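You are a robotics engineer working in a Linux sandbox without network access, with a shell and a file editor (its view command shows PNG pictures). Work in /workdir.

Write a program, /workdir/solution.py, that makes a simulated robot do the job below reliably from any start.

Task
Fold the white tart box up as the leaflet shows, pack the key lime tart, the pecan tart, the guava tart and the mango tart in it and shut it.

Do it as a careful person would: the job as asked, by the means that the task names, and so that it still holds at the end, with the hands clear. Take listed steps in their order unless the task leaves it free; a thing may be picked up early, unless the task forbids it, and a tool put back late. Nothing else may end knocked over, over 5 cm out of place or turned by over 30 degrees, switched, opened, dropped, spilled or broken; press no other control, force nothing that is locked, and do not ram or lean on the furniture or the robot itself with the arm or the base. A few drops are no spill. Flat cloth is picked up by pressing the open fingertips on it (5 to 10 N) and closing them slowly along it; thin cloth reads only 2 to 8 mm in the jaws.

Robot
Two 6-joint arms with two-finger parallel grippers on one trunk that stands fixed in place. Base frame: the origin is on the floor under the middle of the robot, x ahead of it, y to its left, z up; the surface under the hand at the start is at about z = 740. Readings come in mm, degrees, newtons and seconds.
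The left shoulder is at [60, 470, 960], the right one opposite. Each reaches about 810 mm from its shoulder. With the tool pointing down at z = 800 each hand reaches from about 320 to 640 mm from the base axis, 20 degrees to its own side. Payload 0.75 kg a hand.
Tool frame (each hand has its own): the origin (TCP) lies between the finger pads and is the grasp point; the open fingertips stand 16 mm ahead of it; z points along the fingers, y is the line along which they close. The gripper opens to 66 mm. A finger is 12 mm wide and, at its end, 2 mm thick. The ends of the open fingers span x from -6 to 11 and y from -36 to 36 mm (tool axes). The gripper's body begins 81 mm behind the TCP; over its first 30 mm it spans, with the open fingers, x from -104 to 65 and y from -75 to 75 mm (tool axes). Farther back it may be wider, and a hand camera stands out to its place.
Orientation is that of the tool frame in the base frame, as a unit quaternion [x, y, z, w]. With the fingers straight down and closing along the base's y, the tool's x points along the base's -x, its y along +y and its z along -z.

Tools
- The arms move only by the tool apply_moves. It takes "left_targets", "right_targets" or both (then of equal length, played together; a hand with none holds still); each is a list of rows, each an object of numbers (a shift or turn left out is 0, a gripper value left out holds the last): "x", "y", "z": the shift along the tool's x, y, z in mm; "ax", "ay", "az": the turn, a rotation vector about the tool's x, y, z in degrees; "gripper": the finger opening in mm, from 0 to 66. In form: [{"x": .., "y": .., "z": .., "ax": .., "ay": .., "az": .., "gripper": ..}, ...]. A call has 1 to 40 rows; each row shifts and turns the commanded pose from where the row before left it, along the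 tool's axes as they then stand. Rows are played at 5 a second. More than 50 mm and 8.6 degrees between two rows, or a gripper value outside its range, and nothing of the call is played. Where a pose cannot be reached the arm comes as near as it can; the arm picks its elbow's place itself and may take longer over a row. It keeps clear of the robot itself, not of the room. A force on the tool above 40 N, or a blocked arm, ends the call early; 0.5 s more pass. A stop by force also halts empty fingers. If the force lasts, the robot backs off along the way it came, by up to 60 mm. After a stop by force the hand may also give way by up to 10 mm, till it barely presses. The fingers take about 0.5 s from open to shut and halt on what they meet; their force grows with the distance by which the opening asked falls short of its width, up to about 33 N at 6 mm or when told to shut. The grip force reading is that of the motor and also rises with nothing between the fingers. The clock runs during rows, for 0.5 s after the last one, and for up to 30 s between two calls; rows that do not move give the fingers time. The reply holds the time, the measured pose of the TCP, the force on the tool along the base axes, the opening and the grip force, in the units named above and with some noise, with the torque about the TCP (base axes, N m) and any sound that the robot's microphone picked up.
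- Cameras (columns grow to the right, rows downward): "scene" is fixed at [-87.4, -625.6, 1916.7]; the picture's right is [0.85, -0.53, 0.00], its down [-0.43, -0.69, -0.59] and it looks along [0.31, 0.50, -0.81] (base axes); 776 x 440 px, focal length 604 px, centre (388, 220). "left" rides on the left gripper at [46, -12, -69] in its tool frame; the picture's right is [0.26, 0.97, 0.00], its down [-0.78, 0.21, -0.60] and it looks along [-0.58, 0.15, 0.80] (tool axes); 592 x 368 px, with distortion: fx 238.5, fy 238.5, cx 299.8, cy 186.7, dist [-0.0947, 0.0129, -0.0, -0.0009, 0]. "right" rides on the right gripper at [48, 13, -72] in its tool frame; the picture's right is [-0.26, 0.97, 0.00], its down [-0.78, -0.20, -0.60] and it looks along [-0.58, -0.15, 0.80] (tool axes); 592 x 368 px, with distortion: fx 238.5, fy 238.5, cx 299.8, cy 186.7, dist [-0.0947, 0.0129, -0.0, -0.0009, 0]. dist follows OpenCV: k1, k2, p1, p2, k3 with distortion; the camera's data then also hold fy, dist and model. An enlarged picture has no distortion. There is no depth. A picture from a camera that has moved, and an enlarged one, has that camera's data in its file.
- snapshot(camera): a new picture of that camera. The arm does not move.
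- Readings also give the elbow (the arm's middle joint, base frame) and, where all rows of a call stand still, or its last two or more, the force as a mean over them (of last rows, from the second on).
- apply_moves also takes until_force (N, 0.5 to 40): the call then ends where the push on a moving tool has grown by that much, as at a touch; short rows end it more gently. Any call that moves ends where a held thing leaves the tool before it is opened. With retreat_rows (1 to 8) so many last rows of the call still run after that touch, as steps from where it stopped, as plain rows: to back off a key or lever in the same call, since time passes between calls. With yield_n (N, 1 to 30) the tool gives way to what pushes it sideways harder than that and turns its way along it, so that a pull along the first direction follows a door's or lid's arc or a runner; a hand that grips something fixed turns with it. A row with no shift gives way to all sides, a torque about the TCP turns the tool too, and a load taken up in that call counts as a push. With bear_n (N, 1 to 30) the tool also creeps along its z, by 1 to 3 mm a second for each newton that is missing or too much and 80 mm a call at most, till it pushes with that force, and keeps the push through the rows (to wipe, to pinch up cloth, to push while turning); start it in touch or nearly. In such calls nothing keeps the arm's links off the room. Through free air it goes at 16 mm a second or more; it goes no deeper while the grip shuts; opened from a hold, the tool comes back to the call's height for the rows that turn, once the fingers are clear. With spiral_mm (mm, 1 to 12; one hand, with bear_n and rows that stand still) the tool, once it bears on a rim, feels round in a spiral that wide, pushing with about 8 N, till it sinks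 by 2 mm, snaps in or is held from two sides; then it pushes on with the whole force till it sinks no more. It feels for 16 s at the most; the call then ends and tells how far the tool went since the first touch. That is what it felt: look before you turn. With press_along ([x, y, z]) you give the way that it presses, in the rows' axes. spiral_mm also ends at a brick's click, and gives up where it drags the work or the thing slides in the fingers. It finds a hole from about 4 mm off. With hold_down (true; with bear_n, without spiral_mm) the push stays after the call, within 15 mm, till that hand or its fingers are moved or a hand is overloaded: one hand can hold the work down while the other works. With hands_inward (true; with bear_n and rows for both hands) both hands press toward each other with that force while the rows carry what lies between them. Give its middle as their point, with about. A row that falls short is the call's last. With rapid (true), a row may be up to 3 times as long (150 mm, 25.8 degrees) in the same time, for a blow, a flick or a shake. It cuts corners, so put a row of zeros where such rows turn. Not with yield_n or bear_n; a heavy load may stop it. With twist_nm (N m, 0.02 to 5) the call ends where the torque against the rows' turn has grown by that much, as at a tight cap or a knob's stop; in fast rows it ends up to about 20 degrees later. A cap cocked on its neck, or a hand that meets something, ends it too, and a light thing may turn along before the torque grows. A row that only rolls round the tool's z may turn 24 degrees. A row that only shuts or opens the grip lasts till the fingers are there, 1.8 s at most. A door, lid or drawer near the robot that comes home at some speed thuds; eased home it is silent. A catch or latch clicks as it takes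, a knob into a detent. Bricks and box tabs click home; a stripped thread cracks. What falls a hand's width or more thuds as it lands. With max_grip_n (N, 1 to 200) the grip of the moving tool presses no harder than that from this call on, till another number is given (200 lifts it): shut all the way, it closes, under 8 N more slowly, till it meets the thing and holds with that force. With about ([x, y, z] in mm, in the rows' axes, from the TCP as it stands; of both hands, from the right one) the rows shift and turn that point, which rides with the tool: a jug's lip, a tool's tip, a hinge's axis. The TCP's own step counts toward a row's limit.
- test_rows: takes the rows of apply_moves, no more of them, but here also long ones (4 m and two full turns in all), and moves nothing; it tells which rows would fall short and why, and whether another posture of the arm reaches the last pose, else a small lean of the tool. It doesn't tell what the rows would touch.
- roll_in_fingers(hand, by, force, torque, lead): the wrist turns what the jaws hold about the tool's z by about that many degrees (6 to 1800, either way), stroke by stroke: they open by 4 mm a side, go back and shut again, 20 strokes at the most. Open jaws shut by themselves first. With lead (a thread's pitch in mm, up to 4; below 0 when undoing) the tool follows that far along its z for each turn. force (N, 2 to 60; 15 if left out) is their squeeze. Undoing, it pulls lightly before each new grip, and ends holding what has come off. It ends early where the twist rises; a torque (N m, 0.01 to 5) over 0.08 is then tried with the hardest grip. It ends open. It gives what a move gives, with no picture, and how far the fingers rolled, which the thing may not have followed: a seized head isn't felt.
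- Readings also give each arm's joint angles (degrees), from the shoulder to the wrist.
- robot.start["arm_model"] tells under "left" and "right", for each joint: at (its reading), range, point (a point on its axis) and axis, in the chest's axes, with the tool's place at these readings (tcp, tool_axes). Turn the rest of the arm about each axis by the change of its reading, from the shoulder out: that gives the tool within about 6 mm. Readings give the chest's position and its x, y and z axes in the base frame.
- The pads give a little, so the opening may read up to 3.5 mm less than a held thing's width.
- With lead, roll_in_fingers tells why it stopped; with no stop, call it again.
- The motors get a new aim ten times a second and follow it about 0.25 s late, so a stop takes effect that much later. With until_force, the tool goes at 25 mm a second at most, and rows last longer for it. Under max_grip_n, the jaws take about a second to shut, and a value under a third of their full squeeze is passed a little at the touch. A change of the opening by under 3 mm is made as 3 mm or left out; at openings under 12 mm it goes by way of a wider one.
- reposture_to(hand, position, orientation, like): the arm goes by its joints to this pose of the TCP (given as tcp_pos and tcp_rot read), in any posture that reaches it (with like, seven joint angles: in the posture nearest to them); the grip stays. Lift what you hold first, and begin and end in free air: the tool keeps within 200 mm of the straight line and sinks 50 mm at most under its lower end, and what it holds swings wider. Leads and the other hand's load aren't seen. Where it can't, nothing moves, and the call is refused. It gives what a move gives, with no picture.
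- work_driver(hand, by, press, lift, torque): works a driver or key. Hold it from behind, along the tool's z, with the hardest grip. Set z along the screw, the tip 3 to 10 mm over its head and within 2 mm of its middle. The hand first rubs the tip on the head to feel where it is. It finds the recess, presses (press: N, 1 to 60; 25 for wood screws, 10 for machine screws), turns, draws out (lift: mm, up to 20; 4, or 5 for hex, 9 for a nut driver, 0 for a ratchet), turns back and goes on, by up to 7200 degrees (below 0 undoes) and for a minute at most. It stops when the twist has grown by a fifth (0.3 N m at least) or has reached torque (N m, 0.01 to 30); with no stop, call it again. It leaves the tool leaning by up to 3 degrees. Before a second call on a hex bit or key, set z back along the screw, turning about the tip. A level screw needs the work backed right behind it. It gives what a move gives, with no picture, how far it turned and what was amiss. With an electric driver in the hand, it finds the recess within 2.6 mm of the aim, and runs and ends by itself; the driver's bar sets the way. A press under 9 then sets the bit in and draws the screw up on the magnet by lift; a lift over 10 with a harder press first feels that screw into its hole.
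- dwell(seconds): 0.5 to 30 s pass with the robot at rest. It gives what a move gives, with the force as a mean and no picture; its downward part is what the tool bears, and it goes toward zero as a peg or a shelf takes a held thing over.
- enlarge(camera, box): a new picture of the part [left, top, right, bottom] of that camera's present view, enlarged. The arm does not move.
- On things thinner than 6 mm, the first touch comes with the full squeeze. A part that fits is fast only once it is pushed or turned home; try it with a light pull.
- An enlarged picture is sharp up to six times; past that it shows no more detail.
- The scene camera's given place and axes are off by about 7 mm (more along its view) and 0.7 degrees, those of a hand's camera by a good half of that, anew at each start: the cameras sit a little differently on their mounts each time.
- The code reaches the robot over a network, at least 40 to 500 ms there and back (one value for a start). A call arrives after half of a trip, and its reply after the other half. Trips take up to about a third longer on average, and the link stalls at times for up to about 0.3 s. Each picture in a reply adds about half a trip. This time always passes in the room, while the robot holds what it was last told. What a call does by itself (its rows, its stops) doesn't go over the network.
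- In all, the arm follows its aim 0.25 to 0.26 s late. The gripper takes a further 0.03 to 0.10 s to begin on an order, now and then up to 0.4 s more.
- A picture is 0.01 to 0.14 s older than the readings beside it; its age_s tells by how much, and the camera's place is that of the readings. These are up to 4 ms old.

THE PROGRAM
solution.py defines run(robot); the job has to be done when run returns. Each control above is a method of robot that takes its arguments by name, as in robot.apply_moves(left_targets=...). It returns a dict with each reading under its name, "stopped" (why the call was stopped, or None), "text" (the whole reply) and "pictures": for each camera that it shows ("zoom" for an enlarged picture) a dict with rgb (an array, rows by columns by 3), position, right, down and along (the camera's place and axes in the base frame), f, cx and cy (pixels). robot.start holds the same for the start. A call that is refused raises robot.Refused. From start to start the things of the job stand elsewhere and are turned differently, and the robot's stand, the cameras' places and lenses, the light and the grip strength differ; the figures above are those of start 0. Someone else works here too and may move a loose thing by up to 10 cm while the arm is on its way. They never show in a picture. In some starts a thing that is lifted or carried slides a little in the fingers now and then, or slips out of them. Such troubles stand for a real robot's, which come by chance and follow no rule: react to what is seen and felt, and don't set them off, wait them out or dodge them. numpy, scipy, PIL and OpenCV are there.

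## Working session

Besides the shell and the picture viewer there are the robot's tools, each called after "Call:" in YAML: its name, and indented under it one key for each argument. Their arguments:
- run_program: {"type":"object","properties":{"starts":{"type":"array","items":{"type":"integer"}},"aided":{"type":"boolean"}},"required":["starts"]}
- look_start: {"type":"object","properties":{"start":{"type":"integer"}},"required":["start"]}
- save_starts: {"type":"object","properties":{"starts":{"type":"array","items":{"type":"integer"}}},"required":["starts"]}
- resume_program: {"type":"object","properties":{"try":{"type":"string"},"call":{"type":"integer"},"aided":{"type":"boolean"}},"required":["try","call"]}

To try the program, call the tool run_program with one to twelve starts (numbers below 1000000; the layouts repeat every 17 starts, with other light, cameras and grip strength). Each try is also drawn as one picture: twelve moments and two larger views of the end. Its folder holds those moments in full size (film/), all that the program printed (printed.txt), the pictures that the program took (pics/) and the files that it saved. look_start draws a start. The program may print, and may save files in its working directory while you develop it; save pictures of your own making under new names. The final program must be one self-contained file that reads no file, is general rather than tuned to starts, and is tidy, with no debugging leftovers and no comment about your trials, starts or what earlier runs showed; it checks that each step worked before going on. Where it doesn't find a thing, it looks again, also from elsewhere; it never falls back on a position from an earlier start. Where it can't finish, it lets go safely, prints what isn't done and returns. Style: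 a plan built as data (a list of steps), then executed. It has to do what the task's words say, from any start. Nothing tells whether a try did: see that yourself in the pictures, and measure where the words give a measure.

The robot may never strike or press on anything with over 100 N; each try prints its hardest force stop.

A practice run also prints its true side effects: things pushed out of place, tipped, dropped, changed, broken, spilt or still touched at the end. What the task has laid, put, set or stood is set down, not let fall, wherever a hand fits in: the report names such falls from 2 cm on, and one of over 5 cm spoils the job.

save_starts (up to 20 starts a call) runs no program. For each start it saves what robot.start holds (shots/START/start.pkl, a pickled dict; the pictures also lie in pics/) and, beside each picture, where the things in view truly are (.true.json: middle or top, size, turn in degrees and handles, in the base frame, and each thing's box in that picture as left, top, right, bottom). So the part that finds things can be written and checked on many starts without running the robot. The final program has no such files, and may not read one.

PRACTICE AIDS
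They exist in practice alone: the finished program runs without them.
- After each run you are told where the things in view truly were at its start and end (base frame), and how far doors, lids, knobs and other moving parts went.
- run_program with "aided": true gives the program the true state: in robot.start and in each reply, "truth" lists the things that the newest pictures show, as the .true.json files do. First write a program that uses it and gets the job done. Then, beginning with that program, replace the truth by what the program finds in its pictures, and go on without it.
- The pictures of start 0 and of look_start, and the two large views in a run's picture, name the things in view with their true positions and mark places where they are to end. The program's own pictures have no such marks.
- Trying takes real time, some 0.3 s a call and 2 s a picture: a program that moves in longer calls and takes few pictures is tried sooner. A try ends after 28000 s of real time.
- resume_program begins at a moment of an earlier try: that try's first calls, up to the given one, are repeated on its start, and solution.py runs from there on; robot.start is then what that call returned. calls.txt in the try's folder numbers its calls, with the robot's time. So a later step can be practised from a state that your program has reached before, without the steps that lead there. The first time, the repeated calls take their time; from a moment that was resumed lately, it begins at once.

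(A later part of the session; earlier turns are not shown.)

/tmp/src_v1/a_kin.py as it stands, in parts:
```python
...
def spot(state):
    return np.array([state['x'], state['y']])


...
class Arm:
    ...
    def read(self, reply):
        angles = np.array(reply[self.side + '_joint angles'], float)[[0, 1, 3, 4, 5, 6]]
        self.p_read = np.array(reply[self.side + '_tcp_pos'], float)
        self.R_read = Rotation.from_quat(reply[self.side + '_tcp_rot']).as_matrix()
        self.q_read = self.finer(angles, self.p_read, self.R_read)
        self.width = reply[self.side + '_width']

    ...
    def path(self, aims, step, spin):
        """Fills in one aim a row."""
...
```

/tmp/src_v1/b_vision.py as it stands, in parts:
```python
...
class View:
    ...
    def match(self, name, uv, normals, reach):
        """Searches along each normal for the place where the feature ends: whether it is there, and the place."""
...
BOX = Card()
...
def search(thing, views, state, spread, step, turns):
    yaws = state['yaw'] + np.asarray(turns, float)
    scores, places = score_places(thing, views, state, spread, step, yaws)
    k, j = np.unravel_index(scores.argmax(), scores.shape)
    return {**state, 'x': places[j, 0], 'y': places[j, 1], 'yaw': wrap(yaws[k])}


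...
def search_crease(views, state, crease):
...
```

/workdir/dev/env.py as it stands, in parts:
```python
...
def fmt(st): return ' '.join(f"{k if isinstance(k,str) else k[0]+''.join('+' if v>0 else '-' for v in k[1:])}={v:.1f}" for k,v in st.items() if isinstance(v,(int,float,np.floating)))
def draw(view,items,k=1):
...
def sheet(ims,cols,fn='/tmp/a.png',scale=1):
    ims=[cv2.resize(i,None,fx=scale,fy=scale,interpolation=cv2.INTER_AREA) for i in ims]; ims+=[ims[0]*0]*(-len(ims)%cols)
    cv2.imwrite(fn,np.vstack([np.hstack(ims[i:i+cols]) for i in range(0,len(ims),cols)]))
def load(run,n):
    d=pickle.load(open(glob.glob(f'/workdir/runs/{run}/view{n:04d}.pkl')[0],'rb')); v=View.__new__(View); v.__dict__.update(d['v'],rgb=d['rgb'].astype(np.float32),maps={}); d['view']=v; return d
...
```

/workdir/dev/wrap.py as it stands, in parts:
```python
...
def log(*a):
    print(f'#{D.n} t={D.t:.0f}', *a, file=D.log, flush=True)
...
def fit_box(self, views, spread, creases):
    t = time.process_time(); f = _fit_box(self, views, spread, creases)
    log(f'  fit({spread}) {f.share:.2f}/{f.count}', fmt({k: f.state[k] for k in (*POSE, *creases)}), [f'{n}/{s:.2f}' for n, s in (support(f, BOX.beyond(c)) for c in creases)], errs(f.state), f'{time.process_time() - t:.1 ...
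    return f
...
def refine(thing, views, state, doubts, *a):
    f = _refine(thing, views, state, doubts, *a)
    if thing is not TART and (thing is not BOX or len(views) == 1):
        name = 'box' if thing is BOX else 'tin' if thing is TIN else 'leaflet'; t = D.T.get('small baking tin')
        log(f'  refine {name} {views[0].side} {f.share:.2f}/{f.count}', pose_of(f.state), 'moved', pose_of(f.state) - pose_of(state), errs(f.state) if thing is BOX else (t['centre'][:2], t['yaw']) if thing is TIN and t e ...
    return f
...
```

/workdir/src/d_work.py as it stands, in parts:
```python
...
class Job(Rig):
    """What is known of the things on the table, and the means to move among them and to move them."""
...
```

```bash
cd /workdir; cat src/b_vision.py | sed -n 1,380p
```

```text
# ---------------------------------------------------------------- pictures

def camera_axes(picture):
    return turn(rotvec(np.column_stack([picture[k] for k in ('right', 'down', 'along')])))


# What makes a thing stand out from its surroundings, given red, green and blue.
FEATURES = {'card': lambda r, g, b: (g + b - r) / 2,
            'paper': lambda r, g, b: np.minimum(g, b) - 2 * np.maximum(b - r - 10, 0) - np.maximum(r - g, 0),
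            'pastry': lambda r, g, b: g - b,
            'not table': lambda r, g, b: 100 * np.clip(1 - (r - g) / (0.35 * r + 10), 0, 1)}
FLOOR = 12.
DIRECTIONS = 16


class View:
    """A picture, the pose of its camera, and which of its pixels the robot leaves open."""

    def __init__(self, picture, pose, in_the_way, side=None, q=None):
        self.rgb = np.asarray(picture['rgb'], np.float32)
        (self.p, self.R), self.side, self.q = pose, side, q
        self.f = np.array([picture['f'], picture.get('fy', picture['f'])], float)
        self.c = np.array([picture['cx'], picture['cy']], float) - 0.5
        self.dist = np.array(picture.get('dist', np.zeros(5)), float)
        self.maps = {}
        height, width = self.rgb.shape[:2]
        grid = np.stack(np.meshgrid(np.arange(2, width, 4.), np.arange(2, height, 4.)), -1)
        rays = self.rays(grid.reshape(-1, 2))
        hidden = np.any([s.blocks(self.p, rays) for s in in_the_way], 0).reshape(grid.shape[:2]).astype(np.uint8)
        hidden = cv2.dilate(hidden, np.ones((3, 3)))
        self.open = 1 - cv2.resize(hidden, (width, height), interpolation=cv2.INTER_NEAREST)
        self.open[:4] = self.open[-4:] = self.open[:, :4] = self.open[:, -4:] = 0

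    def pixels(self, local):
        z = np.maximum(local[..., 2], 1e-3)
        x, y = local[..., 0] / z, local[..., 1] / z
        k1, k2, p1, p2, k3 = self.dist
        r = np.minimum(x * x + y * y, 6.)
        bent = [x * k + 2 * p1 * x * y + p2 * (r + 2 * x * x), y * k + p1 * (r + 2 * y * y) + 2 * p2 * x * y]
        return np.stack(bent, -1) * self.f + self.c

    def project(self, points, pose=None):
        p, R = pose or (self.p, self.R)
        return self.pixels((points - p) @ R)

    def edges(self, points, tangents, pose=None):
        """Where an outline that runs anticlockwise lies in the picture, and its outward normals there."""
        uv = self.project(points, pose)
        t = self.project(points + tangents, pose) - uv
        return uv, t[..., ::-1] * [-1, 1] / (np.linalg.norm(t, axis=-1, keepdims=True) + 1e-9)

    def rays(self, uv):
        guess = np.clip((uv - self.c) / self.f, -3, 3)
        for _ in range(8):
            local = np.column_stack([guess, np.ones(len(guess))])
            guess = np.clip(guess + (uv - self.pixels(local)) / self.f, -3, 3)
        return local @ self.R.T

    def cells(self, uv):
        height, width = self.open.shape
        return np.clip(uv[..., 1] + 0.5, 0, height - 1).astype(int), np.clip(uv[..., 0] + 0.5, 0, width - 1).astype(int)

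    def shows(self, uv):
        return self.open[self.cells(uv)] > 0

    def feature(self, name):
        if name not in self.maps:
            self.maps[name] = np.maximum(FEATURES[name](*cv2.split(cv2.GaussianBlur(self.rgb, (0, 0), 0.6))), 0)
        return self.maps[name]

    def votes(self, name, radius):
        """For each direction and pixel: how much speaks for an edge within a radius, where the feature ends."""
        if (name, radius) not in self.maps:
            F = self.feature(name)
            gx, gy = cv2.Sobel(F, cv2.CV_32F, 1, 0) / 8, cv2.Sobel(F, cv2.CV_32F, 0, 1) / 8
            drop = 3 * np.hypot(gx, gy) / (cv2.dilate(F, np.ones((5, 5))) + FLOOR)
            strength = np.clip((drop - 0.25) / 0.3, 0, 1) * self.open
            heading = np.degrees(np.arctan2(-gy, -gx))
            disc = cv2.getStructuringElement(cv2.MORPH_ELLIPSE, (2 * radius + 1,) * 2)
            edges = (strength * (np.abs(wrap(heading - k * 360 / DIRECTIONS)) < 24) for k in range(DIRECTIONS))
            spread = (cv2.GaussianBlur(cv2.dilate(some, disc), (0, 0), 0.6 * radius) for some in edges)
            self.maps[name, radius] = np.array([(some - 0.35) * self.open for some in spread], np.float16)
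        return self.maps[name, radius]

    def score(self, name, radius, points, tangents):
        uv, n = self.edges(points, tangents)
        k = np.rint(np.arctan2(n[..., 1], n[..., 0]) * DIRECTIONS / (2 * np.pi)).astype(int) % DIRECTIONS
        return self.votes(name, radius)[(k,) + self.cells(uv)].sum(-1, dtype=float)

    def match(self, name, uv, normals, reach):
        """Searches along each normal for the place where the feature ends: whether it is there, and the place."""
        s = np.arange(-reach - 3, reach + 3.01, 0.5)
        line = np.clip(uv[:, None] + normals[:, None] * s[:, None], -99, 9999).astype(np.float32)
        F = cv2.remap(self.feature(name), line[..., 0], line[..., 1], cv2.INTER_LINEAR)
        k, rows = np.arange(6, len(s) - 6), np.arange(len(uv))[:, None]
        drop = (F[:, k - 3] - F[:, k + 3]) * self.shows(line[:, k])
        relative = drop / (F[:, k - 3] + FLOOR)
        best = (np.sqrt(np.maximum(drop * relative, 0)) * (relative > 0.3) * (1 - 0.5 * np.abs(s[k]) / reach)).argmax(1)
        near = k[best][:, None] + np.arange(-4, 5)
        weight = np.maximum(F[rows, near - 1] - F[rows, near + 1], 0) ** 2 + 1e-9
        offset = (weight * s[near]).sum(1) / weight.sum(1)
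        return relative[rows[:, 0], best] > 0.3, uv + normals * offset[:, None]


# ---------------------------------------------------------------- the things

def along_outline(corners, spacing):
    """Evenly spaced points on a closed outline, with its direction at each."""
    corners, points, tangents = np.array(corners, float), [], []
    for a, b in zip(corners, np.roll(corners, -1, 0)):
        count = int(round(np.linalg.norm(b - a) / spacing))
        points += [a + (b - a) * (k + 0.5) / count for k in range(count)]
        tangents += [unit(b - a)] * count
    return np.array(points), np.array(tangents)


class Outline:
    """A rigid thing, known by an outline that runs anticlockwise as the cameras see it."""

    def __init__(self, feature, corners, spacing):
        self.feature = feature
        self.points, self.tangents = along_outline(corners, spacing)

    def choose(self, view, state):
        return np.arange(len(self.points))

    def place(self, state, chosen):
        R, origin = placed(state)
        return self.points[chosen] @ R.T + origin, self.tangents[chosen] @ R.T


TART = Outline('pastry', [(24.6 * cs(a)[0], 24.6 * cs(a)[1], 22) for a in range(0, 360, 10)], 4)
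TIN = Outline('not table', [(85, -85, 5), (85, 85, 5), (-85, 85, 5), (-85, -85, 5)], 8)
LEAFLET = Outline('paper', [(0, 212, 1), (0, -212, 1), (146, -212, 267), (146, 212, 267)], 10)


def leaflet_solids(state):
    R, origin = placed(state)
    return [solid(R @ rot(Y, 28.7), origin, ((0, -213, 0), (170, 213, 305)))]


def tin_solids(state):
    return [solid(*placed(state), ((-85, -85, -60), (85, 85, 8)), ((-68, -68, 0), (68, 68, 25)))]


CARD = 3.  # its thickness
SIDE_X, WING_X, FRONT_Y, BACK_Y = 91.4, 86.8, -83.2, 79.8  # creases, from the middle of the base
WALL, LID = 53.1, 153.1  # from crease to crease
TABLE_EDGE = (180, 240)  # the least and greatest x at which the table may begin
TABLE_END = 700.  # it reaches at least this far to the left


def box_panels():
    """name: (parent, a point on the crease, its axis, outline), in the blank's axes: x across, y toward the lid."""
    def whole(*half):
        return list(half) + [(-x, y) for x, y in half[::-1]]
    panels = {'base': (None, None, None, whole((SIDE_X, FRONT_Y), (SIDE_X, BACK_Y))),
              'front': ('base', (0, FRONT_Y), -X, whole((92.6, -136.2), (92.6, FRONT_Y))),
              'rim': ('front', (0, -136.2), -X, whole((88.4, -143.1), (88.4, -136.2))),
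              'inner': ('rim', (0, -143.1), -X, whole((32.8, -192.7), (34.8, -195.6), (65.8, -195.6), (67.8, -192.7),
                                                      (85.6, -192.7), (88.4, -143.1))),
              'back': ('base', (0, BACK_Y), X, whole((91.2, BACK_Y), (91.2, 132.9))),
              'lid': ('back', (0, 132.9), X, whole((87.3, 132.9), (87.3, 286))),
              'flap': ('lid', (0, 286), X, whole((82, 286), (70.3, 331.2)))}
    for s in (1, -1):
        def own(*points):
            return [(s * x, y) for x, y in points[::s]]
        panels['side', s] = ('base', (s * SIDE_X, 0), -s * Y,
                             own((SIDE_X, -80.2), (144.2, -80.2), (144.2, 76.6), (SIDE_X, 76.6)))
        panels['ear', s, -1] = (('side', s), (0, -80), -X,
                                own((94.7, -138.7), (132, -138.7), (142, -119), (142, -80), (94.7, -80)))
        panels['ear', s, 1] = (('side', s), (0, 76.4), X,
                               own((94.7, 76.4), (142, 76.4), (142, 116.7), (132.3, 136.7), (94.7, 136.7)))
        panels['wing', s] = ('lid', (s * WING_X, 0), -s * Y,
                             own((WING_X, 139.3), (97.7, 142.6), (104.5, 147.5), (114, 159), (122.3, 172),
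                                 (131.1, 188.4), (131.1, 262), (WING_X, 278.8)))
    return panels


class Card:
    """The box: panels on creases. Its state holds x, y, yaw and, under each panel's name, the angle of its crease."""
    feature = 'card'

    def __init__(self):
        self.panels = box_panels()
        self.names = list(self.panels)
        self.labels = np.full((1200, 640), -1, np.int16)
        samples = []
        for k, (*_, corners) in enumerate(self.panels.values()):
            cv2.fillPoly(self.labels, [np.rint((np.array(corners) + (160, 220)) * 32).astype(np.int32)], k, shift=4)
            points, tangents = along_outline([c + (0,) for c in corners], 5)
            samples.append((np.full(len(points), k), points, tangents))
        self.panel, self.points, self.tangents = map(np.concatenate, zip(*samples))
        self.cut = self.label(self.points + 1.2 * np.cross(self.tangents, Z)) < 0

    def label(self, points):
        return self.labels[np.clip(np.rint((points[..., 1] + 220) * 2), 0, 1199).astype(int),
                           np.clip(np.rint((points[..., 0] + 160) * 2), 0, 639).astype(int)]

    def beyond(self, crease):
        """The panels that turn with a crease."""
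        out = [crease]
        for name, (parent, *_) in self.panels.items():
            if parent in out:
                out.append(name)
        return out

    def fold(self, state):
        """For each panel, the turn and shift that take it from the flat blank to where it is."""
        out = {'base': placed(state)}
        for name, (parent, point, axis, _) in self.panels.items():
            if parent:
                (R, origin), Q, hinge = out[parent], rot(axis, state.get(name, 0.)), np.r_[point, CARD / 2]
                out[name] = R @ Q, origin + R @ (hinge - Q @ hinge)
        return map(np.array, zip(*out.values()))

    def solids(self, state):
        return [solid(R, origin, (np.r_[np.min(panel[3], 0), 0], np.r_[np.max(panel[3], 0), CARD]))
                for R, origin, panel in zip(*self.fold(state), self.panels.values())]

    def edge(self, state):
        index = np.arange(0, len(self.points), 2)
        return self.place(state, np.column_stack([index, 0 * index]))[0]

    def choose(self, view, state):
        """The stretches of edge that should stand out in a view: against the table, or by their brown cut."""
        R, origin = self.fold(state)
        eye = np.einsum('kji,kj->ki', R, view.p - origin)
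        above = eye[self.panel, 2] > CARD / 2
        chosen = np.column_stack([np.arange(len(above)), above])
        points, tangents = self.place(state, chosen)
        uv, n = view.edges(points, tangents)

        def first_panel(pixels):
            rays = np.einsum('kji,nj->kni', R, view.rays(pixels))
            faces = np.where(eye[:, 2] > CARD / 2, CARD, 0)
            depth = (faces - eye[:, 2])[:, None] / np.where(rays[..., 2] == 0, 1e-9, rays[..., 2])
            hit = (self.label(eye[:, None] + rays * depth[..., None]) == np.arange(len(R))[:, None]) & (depth > 0)
            depth = np.where(hit, depth, np.inf)
            return depth.argmin(0), depth.min(0)
        inside, depth_inside = first_panel(uv - 2 * n)
        depth_outside = first_panel(uv + 4 * n)[1]
        other_face = self.place(state, np.column_stack([chosen[:, 0], ~above]))[0]
        cut_shows = self.cut & (((view.project(other_face) - uv) * n).sum(1) > 1.5)
        behind = depth_outside > (points - view.p) @ view.R[:, 2] + 6
        rays = points - view.p
        before_end = rays[:, 1] * (view.p[2] - TABLE) < (view.p[1] - TABLE_END) * rays[:, 2]
        over_table = before_end & (points[:, 0] > TABLE_EDGE[0])
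        stands_out = np.where(np.isinf(depth_outside), over_table, cut_shows & behind)
        return chosen[(inside == self.panel) & np.isfinite(depth_inside) & stands_out]

    def place(self, state, chosen):
        (R, origin), (index, above) = self.fold(state), chosen.T
        k = self.panel[index]
        points = np.einsum('nij,nj->ni', R[k], self.points[index] + np.outer(above, CARD * Z)) + origin[k]
        return points, np.einsum('nij,nj->ni', R[k], self.tangents[index]) * (2 * above - 1)[:, None]

    def among(self, chosen, names):
        return np.isin(self.panel[chosen[:, 0]], [self.names.index(name) for name in names])


BOX = Card()
CREASE_RANGES = {'side': (0, 104), 'ear': (-60, 100), 'front': (0, 100),
                 'back': (0, 92), 'wing': (0, 112), 'flap': (0, 72)}


# ---------------------------------------------------------------- finding them

def improve(misses, z, noise, rounds):
    """Gauss-Newton steps toward small misses, of which those far above the noise count little, and small values z."""
    for _ in range(rounds):
        miss = misses(z)
        slopes = np.column_stack([(misses(z + 1e-3 * way) - miss) / 1e-3 for way in np.eye(len(z))])
        weighted = slopes.T / (noise ** 2 + miss ** 2) / 4
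        z = z - np.linalg.solve(weighted @ slopes + np.eye(len(z)), weighted @ miss + z)
    return z


def radius_for(view, state, step):
    return int(np.clip(0.6 * step * view.f[0] / np.linalg.norm(view.p - placed(state)[1]) + 1, 2, 12))


def score_places(thing, views, state, spread, step, yaws, most=160):
    """Scores a grid of places round a state: (scores, their x and y, their yaw)."""
    axes = [np.arange(-(reach // step), reach // step + 1) * step for reach in spread]
    places = spot(state) + np.stack(np.meshgrid(*axes), -1).reshape(-1, 2)
    shifts = np.column_stack([places, np.zeros(len(places))])[:, None]
    scores = np.zeros((len(yaws), len(places)))
    for view in views:
        chosen = thing.choose(view, state)
        chosen = chosen[::len(chosen) // most + 1]
        for k, yaw in enumerate(yaws):
            points, tangents = thing.place({**state, 'x': 0, 'y': 0, 'yaw': yaw}, chosen)
            scores[k] += view.score(thing.feature, radius_for(view, state, step), points + shifts, tangents)
    return scores, places


def search(thing, views, state, spread, step, turns):
    yaws = state['yaw'] + np.asarray(turns, float)
    scores, places = score_places(thing, views, state, spread, step, yaws)
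    k, j = np.unravel_index(scores.argmax(), scores.shape)
    return {**state, 'x': places[j, 0], 'y': places[j, 1], 'yaw': wrap(yaws[k])}


def likely_angles(state, crease):
    """The angles to try for a crease. Rim and inner wall curl alike, and the lid swings with the back wall."""
    if crease == 'lid':
        return [{'back': back, 'lid': lid, 'flap': state['flap'] and (90 if back + lid > 160 else 50)}
                for back in range(3, 94, 5) for lid in range(2, 98, 5)]
    curls = [{'rim': angle, 'inner': angle} for angle in (0, 45, 60, 90)] if crease == 'front' else [{}]
    least, most = CREASE_RANGES[crease if isinstance(crease, str) else crease[0]]
    return [{crease: angle, **curl} for angle in range(least, most + 1, 4) for curl in curls]


def search_crease(views, state, crease):
    panels = BOX.beyond('back' if crease == 'lid' else crease)

    def score(view, option):
        chosen = BOX.choose(view, option)
        return view.score('card', 3, *BOX.place(option, chosen[BOX.among(chosen, panels)]))
    options = ({**state, **angles} for angles in likely_angles(state, crease))
    return max(options, key=lambda option: sum(score(view, option) for view in views))


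Match = namedtuple('Match', 'view chosen found uv normals')
Fit = namedtuple('Fit', 'state share count matches')


def refine(thing, views, state, doubts, slack=(1., 0.2), reaches=(8, 5, 3, 2)):
    """Pulls the outline onto the edges in the pictures. doubts: how far each value may be off; slack: each camera."""
    scale = np.r_[list(doubts.values()), np.tile(np.repeat(slack, 3), len(views))]

    def unpack(z):
        x = z * scale
        poses = [(view.p + e[:3], turn(e[3:]) @ view.R) for view, e in zip(views, x[len(doubts):].reshape(-1, 6))]
        return {**state, **{name: state.get(name, 0.) + change for name, change in zip(doubts, x)}}, poses

    def misses(z):
        now, poses = unpack(z)
        return [((m.view.project(thing.place(now, m.chosen)[0], pose) - m.uv) * m.normals).sum(1)
                for m, pose in zip(matches, poses)]

    def found_misses(z):
        return np.concatenate([some[m.found] for some, m in zip(misses(z), matches)])

    z = np.zeros(len(scale))
    for reach in reaches:
        (now, poses), matches = unpack(z), []
        for view, pose in zip(views, poses):
            chosen = thing.choose(view, now)
            uv, normals = view.edges(*thing.place(now, chosen), pose)
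            chosen, uv, normals = (some[view.shows(uv)] for some in (chosen, uv, normals))
            found, uv = view.match(thing.feature, uv, normals, reach) if len(uv) else (np.zeros(0, bool), uv)
            matches.append(Match(view, chosen, found, uv, normals))
        z = improve(found_misses, z, reach / 4, 3)
    matches = [m._replace(found=m.found & (np.abs(miss) < 1.3)) for m, miss in zip(matches, misses(z))]
    found = np.concatenate([m.found for m in matches])
    return Fit(unpack(z)[0], found.sum() / max(len(found), 1), found.sum(), matches)


def support(fit, panels):
    """How many of the edge points of some panels were found, and what share of those looked for."""
    found = np.concatenate([m.found[BOX.among(m.chosen, panels)] for m in fit.matches])
    return found.sum(), found.sum() / max(len(found), 1)


def match_blank(view, state):
    """The flat blank's edges against the table, in a view whose pose is only roughly known; None if too few show."""
    options = []
    for tilt in itertools.product((0, -4, 4), repeat=2):
        tilted = copy.copy(view)
        tilted.R = view.R @ turn((*tilt, 0))
        rough = search(BOX, [tilted], state, (140, 140), 10, range(-20, 21, 4))
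        match = refine(BOX, [tilted], rough, {'x': 10, 'y': 10, 'yaw': 4}, (8, 3), (14, 9, 5, 3, 2)).matches[0]
        on_table = view.feature('not table')[view.cells(match.uv + 3 * match.normals)] < 60
        expected = on_table | (BOX.place(state, match.chosen)[0][:, 0] > TABLE_EDGE[1])
        share, found = (match.found & expected).sum() / max(expected.sum(), 1), match.found & on_table
```

```bash
cd /workdir; cat dev/env.py; cat dev/wrap.py
```

```text
import glob,pickle,json,sys,time,os
exec(''.join(open(f).read() for f in sorted(glob.glob('/workdir/src/*.py'))))
np.set_printoptions(precision=1,suppress=True,linewidth=190)
def fmt(st): return ' '.join(f"{k if isinstance(k,str) else k[0]+''.join('+' if v>0 else '-' for v in k[1:])}={v:.1f}" for k,v in st.items() if isinstance(v,(int,float,np.floating)))
def draw(view,items,k=1):
    im=np.ascontiguousarray(view.rgb[:,:,::-1].astype(np.uint8)); im[view.open==0]=im[view.open==0]//2+np.array([60,0,0],np.uint8)
    im=cv2.resize(im,None,fx=k,fy=k)
    for thing,st in items:
        ch=thing.choose(view,st); uv,n=view.edges(*thing.place(st,ch)); ok=view.shows(uv)
        if not ok.any(): continue
        f,m=view.match(thing.feature,uv[ok],n[ok],2)
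        for p,g in zip(uv[ok],f&(np.linalg.norm(m-uv[ok],axis=1)<1.5)): cv2.circle(im,tuple(np.rint((p+.5)*k-.5).astype(int).tolist()),1,(0,255,0) if g else (255,0,255),-1)
    return im
def sheet(ims,cols,fn='/tmp/a.png',scale=1):
    ims=[cv2.resize(i,None,fx=scale,fy=scale,interpolation=cv2.INTER_AREA) for i in ims]; ims+=[ims[0]*0]*(-len(ims)%cols)
    cv2.imwrite(fn,np.vstack([np.hstack(ims[i:i+cols]) for i in range(0,len(ims),cols)]))
def load(run,n):
    d=pickle.load(open(glob.glob(f'/workdir/runs/{run}/view{n:04d}.pkl')[0],'rb')); v=View.__new__(View); v.__dict__.update(d['v'],rgb=d['rgb'].astype(np.float32),maps={}); d['view']=v; return d
def views_of(run): return [int(f[-8:-4]) for f in sorted(glob.glob(f'/workdir/runs/{run}/view*.pkl'))]
def job_at(run,n):
    k,_,arms,fields,sight,T,far=pickle.loads(pickle.load(open(f'/workdir/runs/{run}/states.pkl','rb'))[n]); j=Job.__new__(Job); j.__dict__.update(fields); j.arms={}
    for h in SIDES: j.arms[h]=Arm.__new__(Arm); j.arms[h].__dict__.update(arms[h])
    return j


# ================================================================ development wrapper (not part of the solution)
import resource, os, pickle, glob, time, json, traceback
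np.set_printoptions(precision=1, suppress=True, linewidth=190)
CFG = dict(stop=None, resume=None, help=False, patch=None)
class D: T = {}; n = 0; t = 0; states = {}; log = None; views = []; step = ''; job = None; k = 0
def short(k): return k if isinstance(k, str) else k[0] + ''.join('+' if v > 0 else '-' for v in k[1:])
def fmt(st): return ' '.join(f'{short(k)}={v:.1f}' for k, v in st.items() if isinstance(v, (int, float, np.floating)) and v)
TRUE = {'front': 'front wall', 'rim': 'wall top', 'inner': 'inner wall', 'back': 'back wall', 'lid': 'lid', 'flap': 'lid flap'}
for s_, n_ in ((1, 'right'), (-1, 'left')):
    TRUE.update({('side', s_): n_ + ' side', ('ear', s_, 1): n_ + ' back ear', ('ear', s_, -1): n_ + ' front ear', ('wing', s_): n_ + ' lid wing'})
def log(*a):
    print(f'#{D.n} t={D.t:.0f}', *a, file=D.log, flush=True)
def take(r):
    D.t = r.get('time') or D.t
    for t in r.get('truth') or []: D.T[t['name'].replace('white tart box ', '')] = dict(t, n=D.n)
def true_box(age=3):
    T = {k: t for k, t in D.T.items() if t['n'] >= D.n - age}
    st = {k: T[n]['now'] for k, n in TRUE.items() if n in T and 'now' in T[n]}
    t = T.get('inside') or T.get('white tart box')
    if t: p = t.get('top') or t['centre']; st.update(x=p[0], y=p[1], yaw=t['yaw'])
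    N = {k: v for k, v in {'front wall': (0, -83.2), 'right side': (91.4, -1.7), 'left side': (-91.4, -1.7), 'back wall': (0, 79.8)}.items() if k in T}
    if len(N) >= 2:
        A = np.array(list(N.values())); P = np.array([T[k]['pivot'][:2] for k in N]); a, b = A - A.mean(0), P - P.mean(0)
        yaw = np.degrees(np.arctan2((a[:, 0] * b[:, 1] - a[:, 1] * b[:, 0]).sum(), (a * b).sum())); o = P.mean(0) - rot(Z, yaw)[:2, :2] @ A.mean(0)
        st.update(x=o[0], y=o[1], yaw=yaw)
    return st
def errs(st):
    t = true_box()
    return 'err ' + ' '.join(f'{short(k)}={wrap(st[k] - v):+.1f}' for k, v in t.items() if k in POSE or abs(st[k] - v) > 2.5) if t else ''
_call = Rig.call
def call(self, name, **kw):
    try: r = _call(self, name, **kw)
    except Trouble as e: log('REFUSED', name, e); raise
    D.n += 1; take(r)
    if name == 'apply_moves':
        extra = [l for l in r['text'].split('\n') if l and not l.startswith(('left_', 'right_', 'time', 'chest', 'left joints', 'right joints', 'stops so'))]
        if extra: log('TEXT', extra)
    return r
Rig.call = call
_go = Rig.go
def go(self, aims, *a, **kw):
    _go(self, aims, *a, **kw)
    if not D.job.box: return
    R, o = placed(D.job.box); out = ''
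    for h in aims:
        arm = self.arms[h]; p = arm.tip(arm.q_read)[0]; out += f' {h[0].upper()} {(p - o) @ R} e={(p - arm.tip()[0]) @ R} w={arm.width}'
    t = true_box(0)
    log('   go' + out, '|', ' '.join(f'{short(k)}={v:.0f}' for k, v in t.items() if k in POSE or abs(v - D.job.box[k]) > 4 or k in CFG.get('show', ())))
Rig.go = go
_view = Rig.view
def view(self, camera, *a):
    v = _view(self, camera, *a); j = D.job
    pickle.dump(dict(rgb=v.rgb.astype(np.uint8), v={k: x for k, x in v.__dict__.items() if k not in ('rgb', 'maps')}, box=j.box, tin=j.tin, leaflet=j.leaflet, true=true_box(0), step=D.step,
                     T={k: t for k, t in D.T.items() if t['n'] == D.n}), open(f'view{D.n:04d}.pkl', 'wb'))
    return v
Rig.view = view
_fit_box = Job.fit_box
def fit_box(self, views, spread, creases):
    t = time.process_time(); f = _fit_box(self, views, spread, creases)
    log(f'  fit({spread}) {f.share:.2f}/{f.count}', fmt({k: f.state[k] for k in (*POSE, *creases)}), [f'{n}/{s:.2f}' for n, s in (support(f, BOX.beyond(c)) for c in creases)], errs(f.state), f'{time.process_time() - t:.1f}s')
    return f
Job.fit_box = fit_box
_look = Job.look
def look(self, *a, **kw):
    try: f = _look(self, *a, **kw)
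    except Trouble:
        if not CFG['help']: raise
        f = None
    t = true_box()
    if CFG['help'] and t:
        bad = {k: v for k, v in t.items() if abs(wrap(self.box[k] - v)) > (5 if k in POSE else 7) or f is None}
        if bad: log('HELP', fmt(bad)); self.box = {**self.box, **bad}
    return f
Job.look = look
_refine = refine
def refine(thing, views, state, doubts, *a):
    f = _refine(thing, views, state, doubts, *a)
    if thing is not TART and (thing is not BOX or len(views) == 1):
        name = 'box' if thing is BOX else 'tin' if thing is TIN else 'leaflet'; t = D.T.get('small baking tin')
        log(f'  refine {name} {views[0].side} {f.share:.2f}/{f.count}', pose_of(f.state), 'moved', pose_of(f.state) - pose_of(state), errs(f.state) if thing is BOX else (t['centre'][:2], t['yaw']) if thing is TIN and t else '')
    return f
_find_tarts = find_tarts
def find_tarts(*a):
    ts = _find_tarts(*a); T = {k: t for k, t in D.T.items() if k.endswith(' tart')}
    def near(t):
        if not T: return ''
        k = min(T, key=lambda k: np.linalg.norm(spot(t) - T[k]['centre'][:2])); return f"{'' if k == str(t['flavour']) + ' tart' else 'IS ' + k}{spot(t) - T[k]['centre'][:2]}"
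    log('  tarts', [f"{t['flavour']} {near(t)}" for t in ts]); return ts
_calibrate = calibrate
def calibrate(arms, sightings):
    m = _calibrate(arms, sightings); log(f'  calibrate miss', (m * 10).round().astype(int), errs(sightings[-1][0])); return m
_carry, _drag = Job.carry, Job.drag
def carry(self, goal, st): log('CARRY', pose_of(self.box), '->', goal); _carry(self, goal, st)
def drag(self, goal): log('DRAG', pose_of(self.box), '->', goal); _drag(self, goal)
Job.carry, Job.drag = carry, drag
def keep():
    j = D.job
    sight = [(st, [(dict(m.view.__dict__, maps={}, rgb=None, open=None), *m[1:]) for m in ms]) for st, ms in j.sightings]
    D.states[D.n] = pickle.dumps((D.k, D.step, {h: a.__dict__ for h, a in j.arms.items()}, {k: v for k, v in j.__dict__.items() if k not in ('robot', 'arms', 'sightings', 'troubled')}, sight, D.T, getattr(D, 'far', 0)))
    pickle.dump(D.states, open('states.pkl', 'wb'))
_attempt = attempt
def attempt(job, step):
    log(f'STEP {D.k} {step.name}'); D.step = step.name; keep()
    try: ok = _attempt(job, step)
    except (Trouble, ValueError) as e: log('RAISED', repr(e)); traceback.print_exc(file=D.log) if isinstance(e, ValueError) else 0; raise
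    log('  ->', 'ok' if ok else 'FAILED', job.troubled or '')
    if 'calibrate' in step.name: [log('  errors', h, a.errors) for h, a in job.arms.items()]
    return ok
def restore(job, name, n):
    st = pickle.load(open(glob.glob(f'/workdir/runs/{name}*/states.pkl')[0], 'rb')); D.states = {k: v for k, v in st.items() if k <= n}
    D.k, _, arms, fields, sight, D.T, D.far = pickle.loads(st[n]); D.n = n; job.__dict__.update(fields)
    for h in SIDES: job.arms[h] = Arm.__new__(Arm); job.arms[h].__dict__.update(arms[h])
    def mk(d): v = View.__new__(View); v.__dict__.update(d); return v
    job.sightings = [(s, [Match(mk(m[0]), *m[1:]) for m in ms]) for s, ms in sight]
def run(robot):
    D.log = open('log.txt', 'w')
    if isinstance(CFG['resume'], list):
        def off(name, n, stop):
            arms = pickle.loads(pickle.load(open(glob.glob(f'/workdir/runs/{name}*/states.pkl')[0], 'rb'))[n])[2]
            return sum(np.linalg.norm(arms[h]['p_read'] - robot.start[h + '_tcp_pos']) for h in SIDES)
        best = min(CFG['resume'], key=lambda c: off(*c)); CFG.update(resume=best[:2], stop=best[2]); log('RESUME', best, off(*best))
    if CFG['resume']:
        job = Job.__new__(Job); job.robot, job.arms, job.troubled, job.clicks, job.lost, job.poses_tried = robot, {}, None, 0, False, {h: [] for h in SIDES}; restore(job, *CFG['resume'])
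    else: job = Job(robot)
    D.job = job; take(robot.start); t0 = time.time()
    try:
        if CFG.get('adopt') is not None:
            for arm in job.arms.values(): arm.read(robot.start); arm.take_up()
            job.box.update(CFG['adopt']); job.look(['front'])
        if CFG['patch']: return CFG['patch'](job)
        while True:
            if D.k == len(SURVEY): D.far = 1 if abs(wrap(job.box['yaw'])) < 90 else -1
            steps = SURVEY + plan(getattr(D, 'far', 1)) + TIDYING
            if D.k >= min(len(steps), CFG['stop'] or 99): break
            if not achieve(job, steps[D.k]):
                print('GAVE UP at', D.k, steps[D.k].name); log('GAVE UP')
                if D.k < len(steps) - 2: D.k = len(steps) - 3
            D.k += 1
    except Exception:
        traceback.print_exc(file=D.log); print(traceback.format_exc()[-400:])
    finally:
        keep(); log('END', D.k); print(f'ended at step {D.k}, call {D.n}, {D.t:.0f}s, real {time.time() - t0:.0f}s, cpu {time.process_time():.0f}s, {resource.getrusage(0).ru_maxrss // 1024} MB')
```

```bash
cd /workdir; cat > /tmp/t1.py <<'E'
exec(open('/workdir/dev/env.py').read())
ims=[]
for run,ns in (('091_start1001',(600,601)),('091_start321',(573,574))):
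    ds=[load(run,n) for n in ns]; views=[d['view'] for d in ds]
    j=Job.__new__(Job); j.box=ds[0]['box']
    f=j.fit_box(views,44,['lid'])
    tr={**j.box,**ds[0]['true'],**ds[1]['true']}
    print(fmt(j.box)); print(f.share,f.count,fmt(f.state)); print(fmt(tr))
    f2=refine(BOX,views,tr,{'x':5,'y':5,'yaw':2,**{n:3 for n in BOX.names[1:]}}); print(f2.share,f2.count,fmt(f2.state))
    for st in (f.state,f2.state):
        for v in views: ims.append(draw(v,[(BOX,st)],2)[0:640,250:950])
sheet(ims,4,scale=0.6)
E
python3 /tmp/t1.py
```

```text
x=353.7 y=19.9 yaw=-10.2 front=89.6 rim=90.7 inner=89.7 back=40.0 lid=1.7 flap=53.6 side+=90.0 ear+-=88.6 ear++=91.6 wing+=89.5 side-=86.8 ear--=90.4 ear-+=91.7 wing-=95.6
0.5925925925925926 160 x=356.2 y=29.1 yaw=-10.0 front=84.8 rim=90.9 inner=89.6 back=104.3 lid=74.5 flap=90.0 side+=91.7 ear+-=88.6 ear++=91.7 wing+=89.5 side-=89.5 ear--=90.4 ear-+=92.0 wing-=95.6
x=349.7 y=12.8 yaw=-10.1 front=89.5 rim=93.9 inner=85.3 back=40.0 lid=92.2 flap=87.5 side+=89.9 ear+-=88.6 ear++=91.6 wing+=89.9 side-=89.9 ear--=89.6 ear-+=91.7 wing-=94.6
0.4248927038626609 99 x=352.0 y=14.2 yaw=-9.9 front=87.5 rim=93.8 inner=85.3 back=40.8 lid=95.3 flap=88.8 side+=90.7 ear+-=88.6 ear++=91.6 wing+=89.8 side-=92.5 ear--=89.6 ear-+=91.7 wing-=94.6
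x=350.6 y=17.3 yaw=-10.4 front=89.7 rim=90.9 inner=89.8 back=40.4 lid=-2.2 flap=54.0 side+=90.1 ear+-=88.7 ear++=90.8 wing+=91.5 side-=86.8 ear--=89.8 ear-+=91.8 wing-=96.0
0.8388429752066116 203 x=349.5 y=15.0 yaw=-10.4 front=86.9 rim=91.4 inner=89.8 back=90.3 lid=84.1 flap=90.0 side+=92.7 ear+-=88.7 ear++=90.8 wing+=91.5 side-=87.8 ear--=89.8 ear-+=91.8 wing-=96.0
x=346.5 y=14.1 yaw=-10.3 front=89.5 rim=93.9 inner=85.3 back=40.4 lid=92.1 flap=87.5 side+=89.9 ear+-=89.6 ear++=90.8 wing+=91.3 side-=89.9 ear--=89.6 ear-+=91.8 wing-=95.6
0.4628099173553719 112 x=348.5 y=15.6 yaw=-10.3 front=89.0 rim=93.8 inner=85.3 back=41.3 lid=94.9 flap=88.3 side+=90.0 ear+-=89.6 ear++=90.8 wing+=91.3 side-=92.4 ear--=89.6 ear-+=91.8 wing-=95.6
```

View /tmp/a.png

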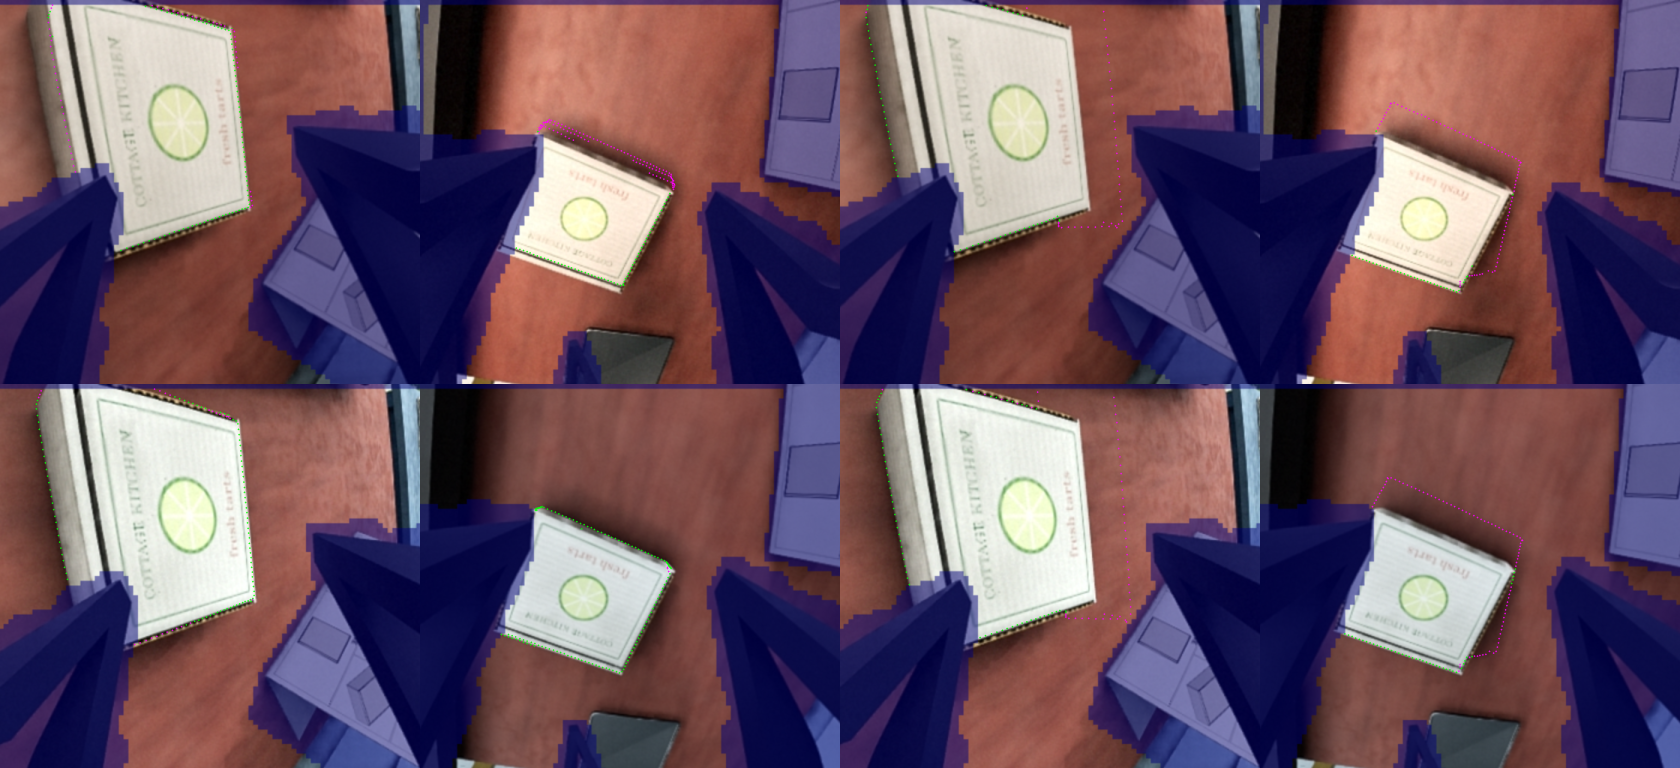

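```bash
cd /workdir; cat > /tmp/t2.py <<'E'
exec(open('/workdir/dev/env.py').read())
import re
from multiprocessing import Pool
cases=[]
for f in sorted(glob.glob('/workdir/runs/0[6-9]*/log.txt')):
    run=f.split('/')[-2]; step=''
    for l in open(f):
        m=re.match(r'#(\d+) t=\d+ STEP \d+ (.*)',l)
        if m: step=m.group(2)
        m=re.match(r'#(\d+) t=\d+   fit\(44\)',l)
        if m and step in('shut the lid','fold the flap in'):
            n=int(m.group(1))
            if os.path.exists(f'/workdir/runs/{run}/view{n:04d}.pkl') and os.path.exists(f'/workdir/runs/{run}/view{n-1:04d}.pkl'):
                d=load(run,n); d0=load(run,n-1); tr={**d0['true'],**d['true']}
                if 'lid' in tr and 'x' in tr: cases.append((run,n,step,round(tr['lid']),round(tr.get('back',-1))))
print(len(cases)); 
from collections import Counter
print(Counter((c[2],c[3]//10*10) for c in cases)); print([c for c in cases if c[2]=='shut the lid' and c[3]<88])
pickle.dump(cases,open('/tmp/cases.pkl','wb'))
E
python3 /tmp/t2.py; nproc
```

```text
115
Counter({('shut the lid', 90): 58, ('fold the flap in', 0): 50, ('shut the lid', 30): 4, ('shut the lid', 20): 3})
[('072_start14', 560, 'shut the lid', 26, 28), ('072_start14', 564, 'shut the lid', 26, -1), ('072_start14', 568, 'shut the lid', 26, -1), ('072_start14', 589, 'shut the lid', 33, 34), ('072_start14', 593, 'shut the lid', 33, 34), ('072_start14', 597, 'shut the lid', 33, -1), ('072_start14', 601, 'shut the lid', 33, -1)]
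2
```

```bash
cd /workdir; cat > /tmp/t3.py <<'E'
exec(open('/workdir/dev/env.py').read())
from multiprocessing import Pool
cases=pickle.load(open('/tmp/cases.pkl','rb'))
cases=[c for c in cases if c[2]=='shut the lid' and c[3]>80][::2]+[c for c in cases if c[2]=='shut the lid' and c[3]<80]+[c for c in cases if c[2]!='shut the lid'][::5]
def fit2(self, views, spread, creases):
    def fitted(state):
        doubts = {name: 3 for name in BOX.names[1:] if state[name] or name in creases}
        state = search(BOX, views, state, (min(spread, 50),) * 2, 4, range(-8, 9, 2))
        return refine(BOX, views, state, {'x': 5, 'y': 5, 'yaw': 2, **doubts})
    fit = fitted(self.box)
    state = fit.state
    for crease in creases:
        state = search_crease(views, state, crease)
    return max(fit, fitted(state), key=lambda option: option.count * option.share)
def one(c):
    run,n=c[:2]
    ds=[load(run,k) for k in (n-1,n)]; views=[d['view'] for d in ds]
    tr={**ds[0]['true'],**ds[1]['true']}
    out=f'{run} {n} true {c[3]} {c[4]}'
    for fn,hyp in ((Job.fit_box,1),(fit2,1)):
        j=Job.__new__(Job); j.box=dict(ds[0]['box'])
        if hyp: j.box.update(back=88,lid=91,flap=88)
        f=fn(j,views,44,['lid']); s=f.state
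        out+=f" | {f.share:.2f}/{f.count:3d} b={s['back']:.0f} l={s['lid']:.0f} sum={s['back']+s['lid']:.0f} e={spot(s)-spot(tr)}"
    return out
with Pool(2) as p:
    for o in p.imap(one,cases): print(o,flush=True)
E
time python3 /tmp/t3.py
```

```text
073_start7 525 true 92 -1 | 0.94/230 b=89 l=90 sum=179 e=[3.6 1.2] | 0.94/230 b=89 l=90 sum=179 e=[3.6 1.2]
075_start107 559 true 92 -1 | 0.90/265 b=89 l=91 sum=179 e=[1.  1.4] | 0.90/265 b=89 l=91 sum=179 e=[1.  1.4]
075_start111 527 true 93 -1 | 0.91/251 b=89 l=91 sum=180 e=[ 0.2 -1.3] | 0.91/251 b=89 l=91 sum=180 e=[ 0.2 -1.3]
075_start114 641 true 93 -1 | 0.93/252 b=89 l=90 sum=179 e=[0.8 2.3] | 0.93/252 b=89 l=90 sum=179 e=[0.8 2.3]
075_start118 551 true 92 -1 | 0.93/245 b=89 l=91 sum=180 e=[ 5.7 -2.7] | 0.93/245 b=89 l=91 sum=180 e=[ 5.7 -2.7]
076_start104 505 true 92 -1 | 0.89/278 b=89 l=91 sum=180 e=[-7.   5.4] | 0.89/278 b=89 l=91 sum=180 e=[-7.   5.4]
076_start110 524 true 93 -1 | 0.94/259 b=89 l=92 sum=181 e=[1.7 1.4] | 0.94/259 b=89 l=92 sum=181 e=[1.7 1.4]
076_start116 559 true 92 -1 | 0.97/248 b=89 l=90 sum=179 e=[-4.5 -0.8] | 0.97/248 b=89 l=90 sum=179 e=[-4.5 -0.8]
076_start122 515 true 92 -1 | 0.90/257 b=88 l=91 sum=179 e=[-0.7  4.1] | 0.90/257 b=88 l=91 sum=179 e=[-0.7  4.1]
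076_start132 507 true 93 -1 | 0.93/251 b=89 l=91 sum=180 e=[-4.8  0.1] | 0.93/251 b=89 l=91 sum=180 e=[-4.8  0.1]
076_start134 597 true 92 -1 | 0.87/294 b=88 l=91 sum=179 e=[3.1 1.1] | 0.87/294 b=88 l=91 sum=179 e=[3.1 1.1]
077_start201 574 true 92 -1 | 0.88/221 b=91 l=84 sum=175 e=[-4.4 -1.9] | 0.88/221 b=91 l=84 sum=175 e=[-4.4 -1.9]
077_start202 589 true 92 -1 | 0.95/238 b=89 l=91 sum=179 e=[4.2 0.7] | 0.95/238 b=89 l=91 sum=179 e=[4.2 0.7]
077_start204 518 true 92 -1 | 0.97/254 b=89 l=91 sum=180 e=[-1.9  3.3] | 0.97/254 b=89 l=91 sum=180 e=[-1.9  3.3]
077_start205 492 true 92 -1 | 0.97/253 b=89 l=91 sum=180 e=[ 7.9 -1.7] | 0.97/253 b=89 l=91 sum=180 e=[ 7.9 -1.7]
077_start207 531 true 93 -1 | 0.92/287 b=89 l=92 sum=180 e=[0.6 5.1] | 0.92/287 b=89 l=92 sum=180 e=[0.6 5.1]
077_start209 583 true 91 -1 | 0.95/252 b=89 l=90 sum=179 e=[1.3 1.9] | 0.95/252 b=89 l=90 sum=179 e=[1.3 1.9]
077_start210 536 true 94 -1 | 0.85/384 b=87 l=95 sum=182 e=[-0.2 -1.8] | 0.85/384 b=87 l=95 sum=182 e=[-0.2 -1.8]
078_start211 555 true 95 -1 | 0.92/258 b=89 l=93 sum=182 e=[3.5 1.9] | 0.92/258 b=89 l=93 sum=182 e=[3.5 1.9]
078_start214 523 true 92 -1 | 0.93/250 b=89 l=91 sum=179 e=[-5.5 -6. ] | 0.93/250 b=89 l=91 sum=179 e=[-5.5 -6. ]
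078_start216 493 true 92 -1 | 0.96/247 b=89 l=91 sum=180 e=[1.2 2.2] | 0.96/247 b=89 l=91 sum=180 e=[1.2 2.2]
078_start219 560 true 92 -1 | 0.98/252 b=89 l=91 sum=180 e=[2.9 0.7] | 0.98/252 b=89 l=91 sum=180 e=[2.9 0.7]
078_start229 574 true 92 -1 | 0.97/235 b=89 l=90 sum=180 e=[2.3 1.2] | 0.97/235 b=89 l=90 sum=180 e=[2.3 1.2]
078_start253 554 true 92 -1 | 0.92/229 b=89 l=91 sum=180 e=[3.7 0.9] | 0.92/229 b=89 l=91 sum=180 e=[3.7 0.9]
091_start317 555 true 92 -1 | 0.96/250 b=89 l=91 sum=180 e=[ 5.  -2.1] | 0.96/250 b=89 l=91 sum=180 e=[ 5.  -2.1]
091_start321 574 true 92 -1 | 0.93/249 b=88 l=91 sum=180 e=[4.3 0.8] | 0.93/249 b=88 l=91 sum=180 e=[4.3 0.8]
091_start326 502 true 92 -1 | 0.95/262 b=89 l=91 sum=180 e=[1.  3.2] | 0.95/262 b=89 l=91 sum=180 e=[1.  3.2]
091_start330 555 true 92 -1 | 0.96/264 b=89 l=91 sum=180 e=[3.8 2. ] | 0.96/264 b=89 l=91 sum=180 e=[3.8 2. ]
091_start331 528 true 92 -1 | 0.93/266 b=89 l=91 sum=180 e=[1.6 2. ] | 0.93/266 b=89 l=91 sum=180 e=[1.6 2. ]
072_start14 560 true 26 28 | 0.08/ 14 b=44 l=68 sum=111 e=[-135.9   93.1] | 0.18/ 39 b=44 l=70 sum=114 e=[-93.3 121.7]
072_start14 564 true 26 -1 | 0.19/ 57 b=62 l=12 sum=74 e=[-91.   93.2] | 0.23/ 67 b=63 l=12 sum=75 e=[-69.5 111. ]
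072_start14 568 true 26 -1 | 0.17/ 42 b=87 l=92 sum=179 e=[-133.9  111.4] | 0.17/ 42 b=87 l=92 sum=179 e=[-133.9  111.4]
072_start14 589 true 33 34 | 0.07/ 15 b=90 l=91 sum=181 e=[-136.9  126.4] | 0.11/ 31 b=53 l=22 sum=75 e=[-162.8   90.7]
072_start14 593 true 33 34 | 0.09/ 17 b=88 l=91 sum=179 e=[-97.8  99.3] | 0.09/ 18 b=93 l=97 sum=190 e=[-98.   51.6]
072_start14 597 true 33 -1 | 0.51/187 b=43 l=5 sum=48 e=[-2.1  3.5] | 0.51/187 b=43 l=5 sum=48 e=[-2.1  3.5]
072_start14 601 true 33 -1 | 0.60/227 b=50 l=-1 sum=49 e=[-4.   3.1] | 0.60/227 b=50 l=-1 sum=49 e=[-4.   3.1]
072_start14 454 true 0 -1 | 0.76/270 b=37 l=2 sum=39 e=[-5.2 -3.2] | 0.76/271 b=37 l=1 sum=38 e=[-4.8 -3. ]
075_start112 424 true 1 -1 | 0.74/275 b=40 l=1 sum=41 e=[-5.6 -6.6] | 0.74/275 b=40 l=1 sum=41 e=[-5.6 -6.6]
075_start114 534 true 2 -1 | 0.77/284 b=40 l=1 sum=41 e=[0.3 1.7] | 0.77/284 b=40 l=1 sum=41 e=[0.3 1.7]
076_start113 457 true 2 -1 | 0.71/241 b=39 l=3 sum=42 e=[ 4.1 -3.8] | 0.71/241 b=39 l=3 sum=42 e=[ 4.1 -3.8]
076_start134 492 true 3 -1 | 0.77/249 b=39 l=3 sum=42 e=[ 1.8 -0.4] | 0.76/248 b=39 l=3 sum=42 e=[ 2.  -0.3]
077_start204 425 true 3 -1 | 0.80/296 b=38 l=7 sum=45 e=[-2.2  2.5] | 0.80/296 b=38 l=7 sum=45 e=[-2.2  2.5]
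077_start209 486 true 0 -1 | 0.84/317 b=40 l=0 sum=40 e=[0.7 1.4] | 0.84/317 b=40 l=0 sum=40 e=[0.7 1.4]
078_start214 430 true 2 -1 | 0.80/298 b=40 l=1 sum=41 e=[-5.2 -7.5] | 0.80/298 b=40 l=1 sum=41 e=[-5.2 -7.5]
078_start236 493 true 0 -1 | 0.74/237 b=39 l=1 sum=40 e=[ 3.  -1.1] | 0.74/237 b=39 l=1 sum=40 e=[ 3.2 -1. ]
091_start320 479 true 0 -1 | 0.82/293 b=36 l=3 sum=39 e=[-4.6 -3.1] | 0.81/290 b=36 l=3 sum=39 e=[-4.2 -3.1]
real	4m13.681s
user	8m21.134s
sys	0m0.828s
```

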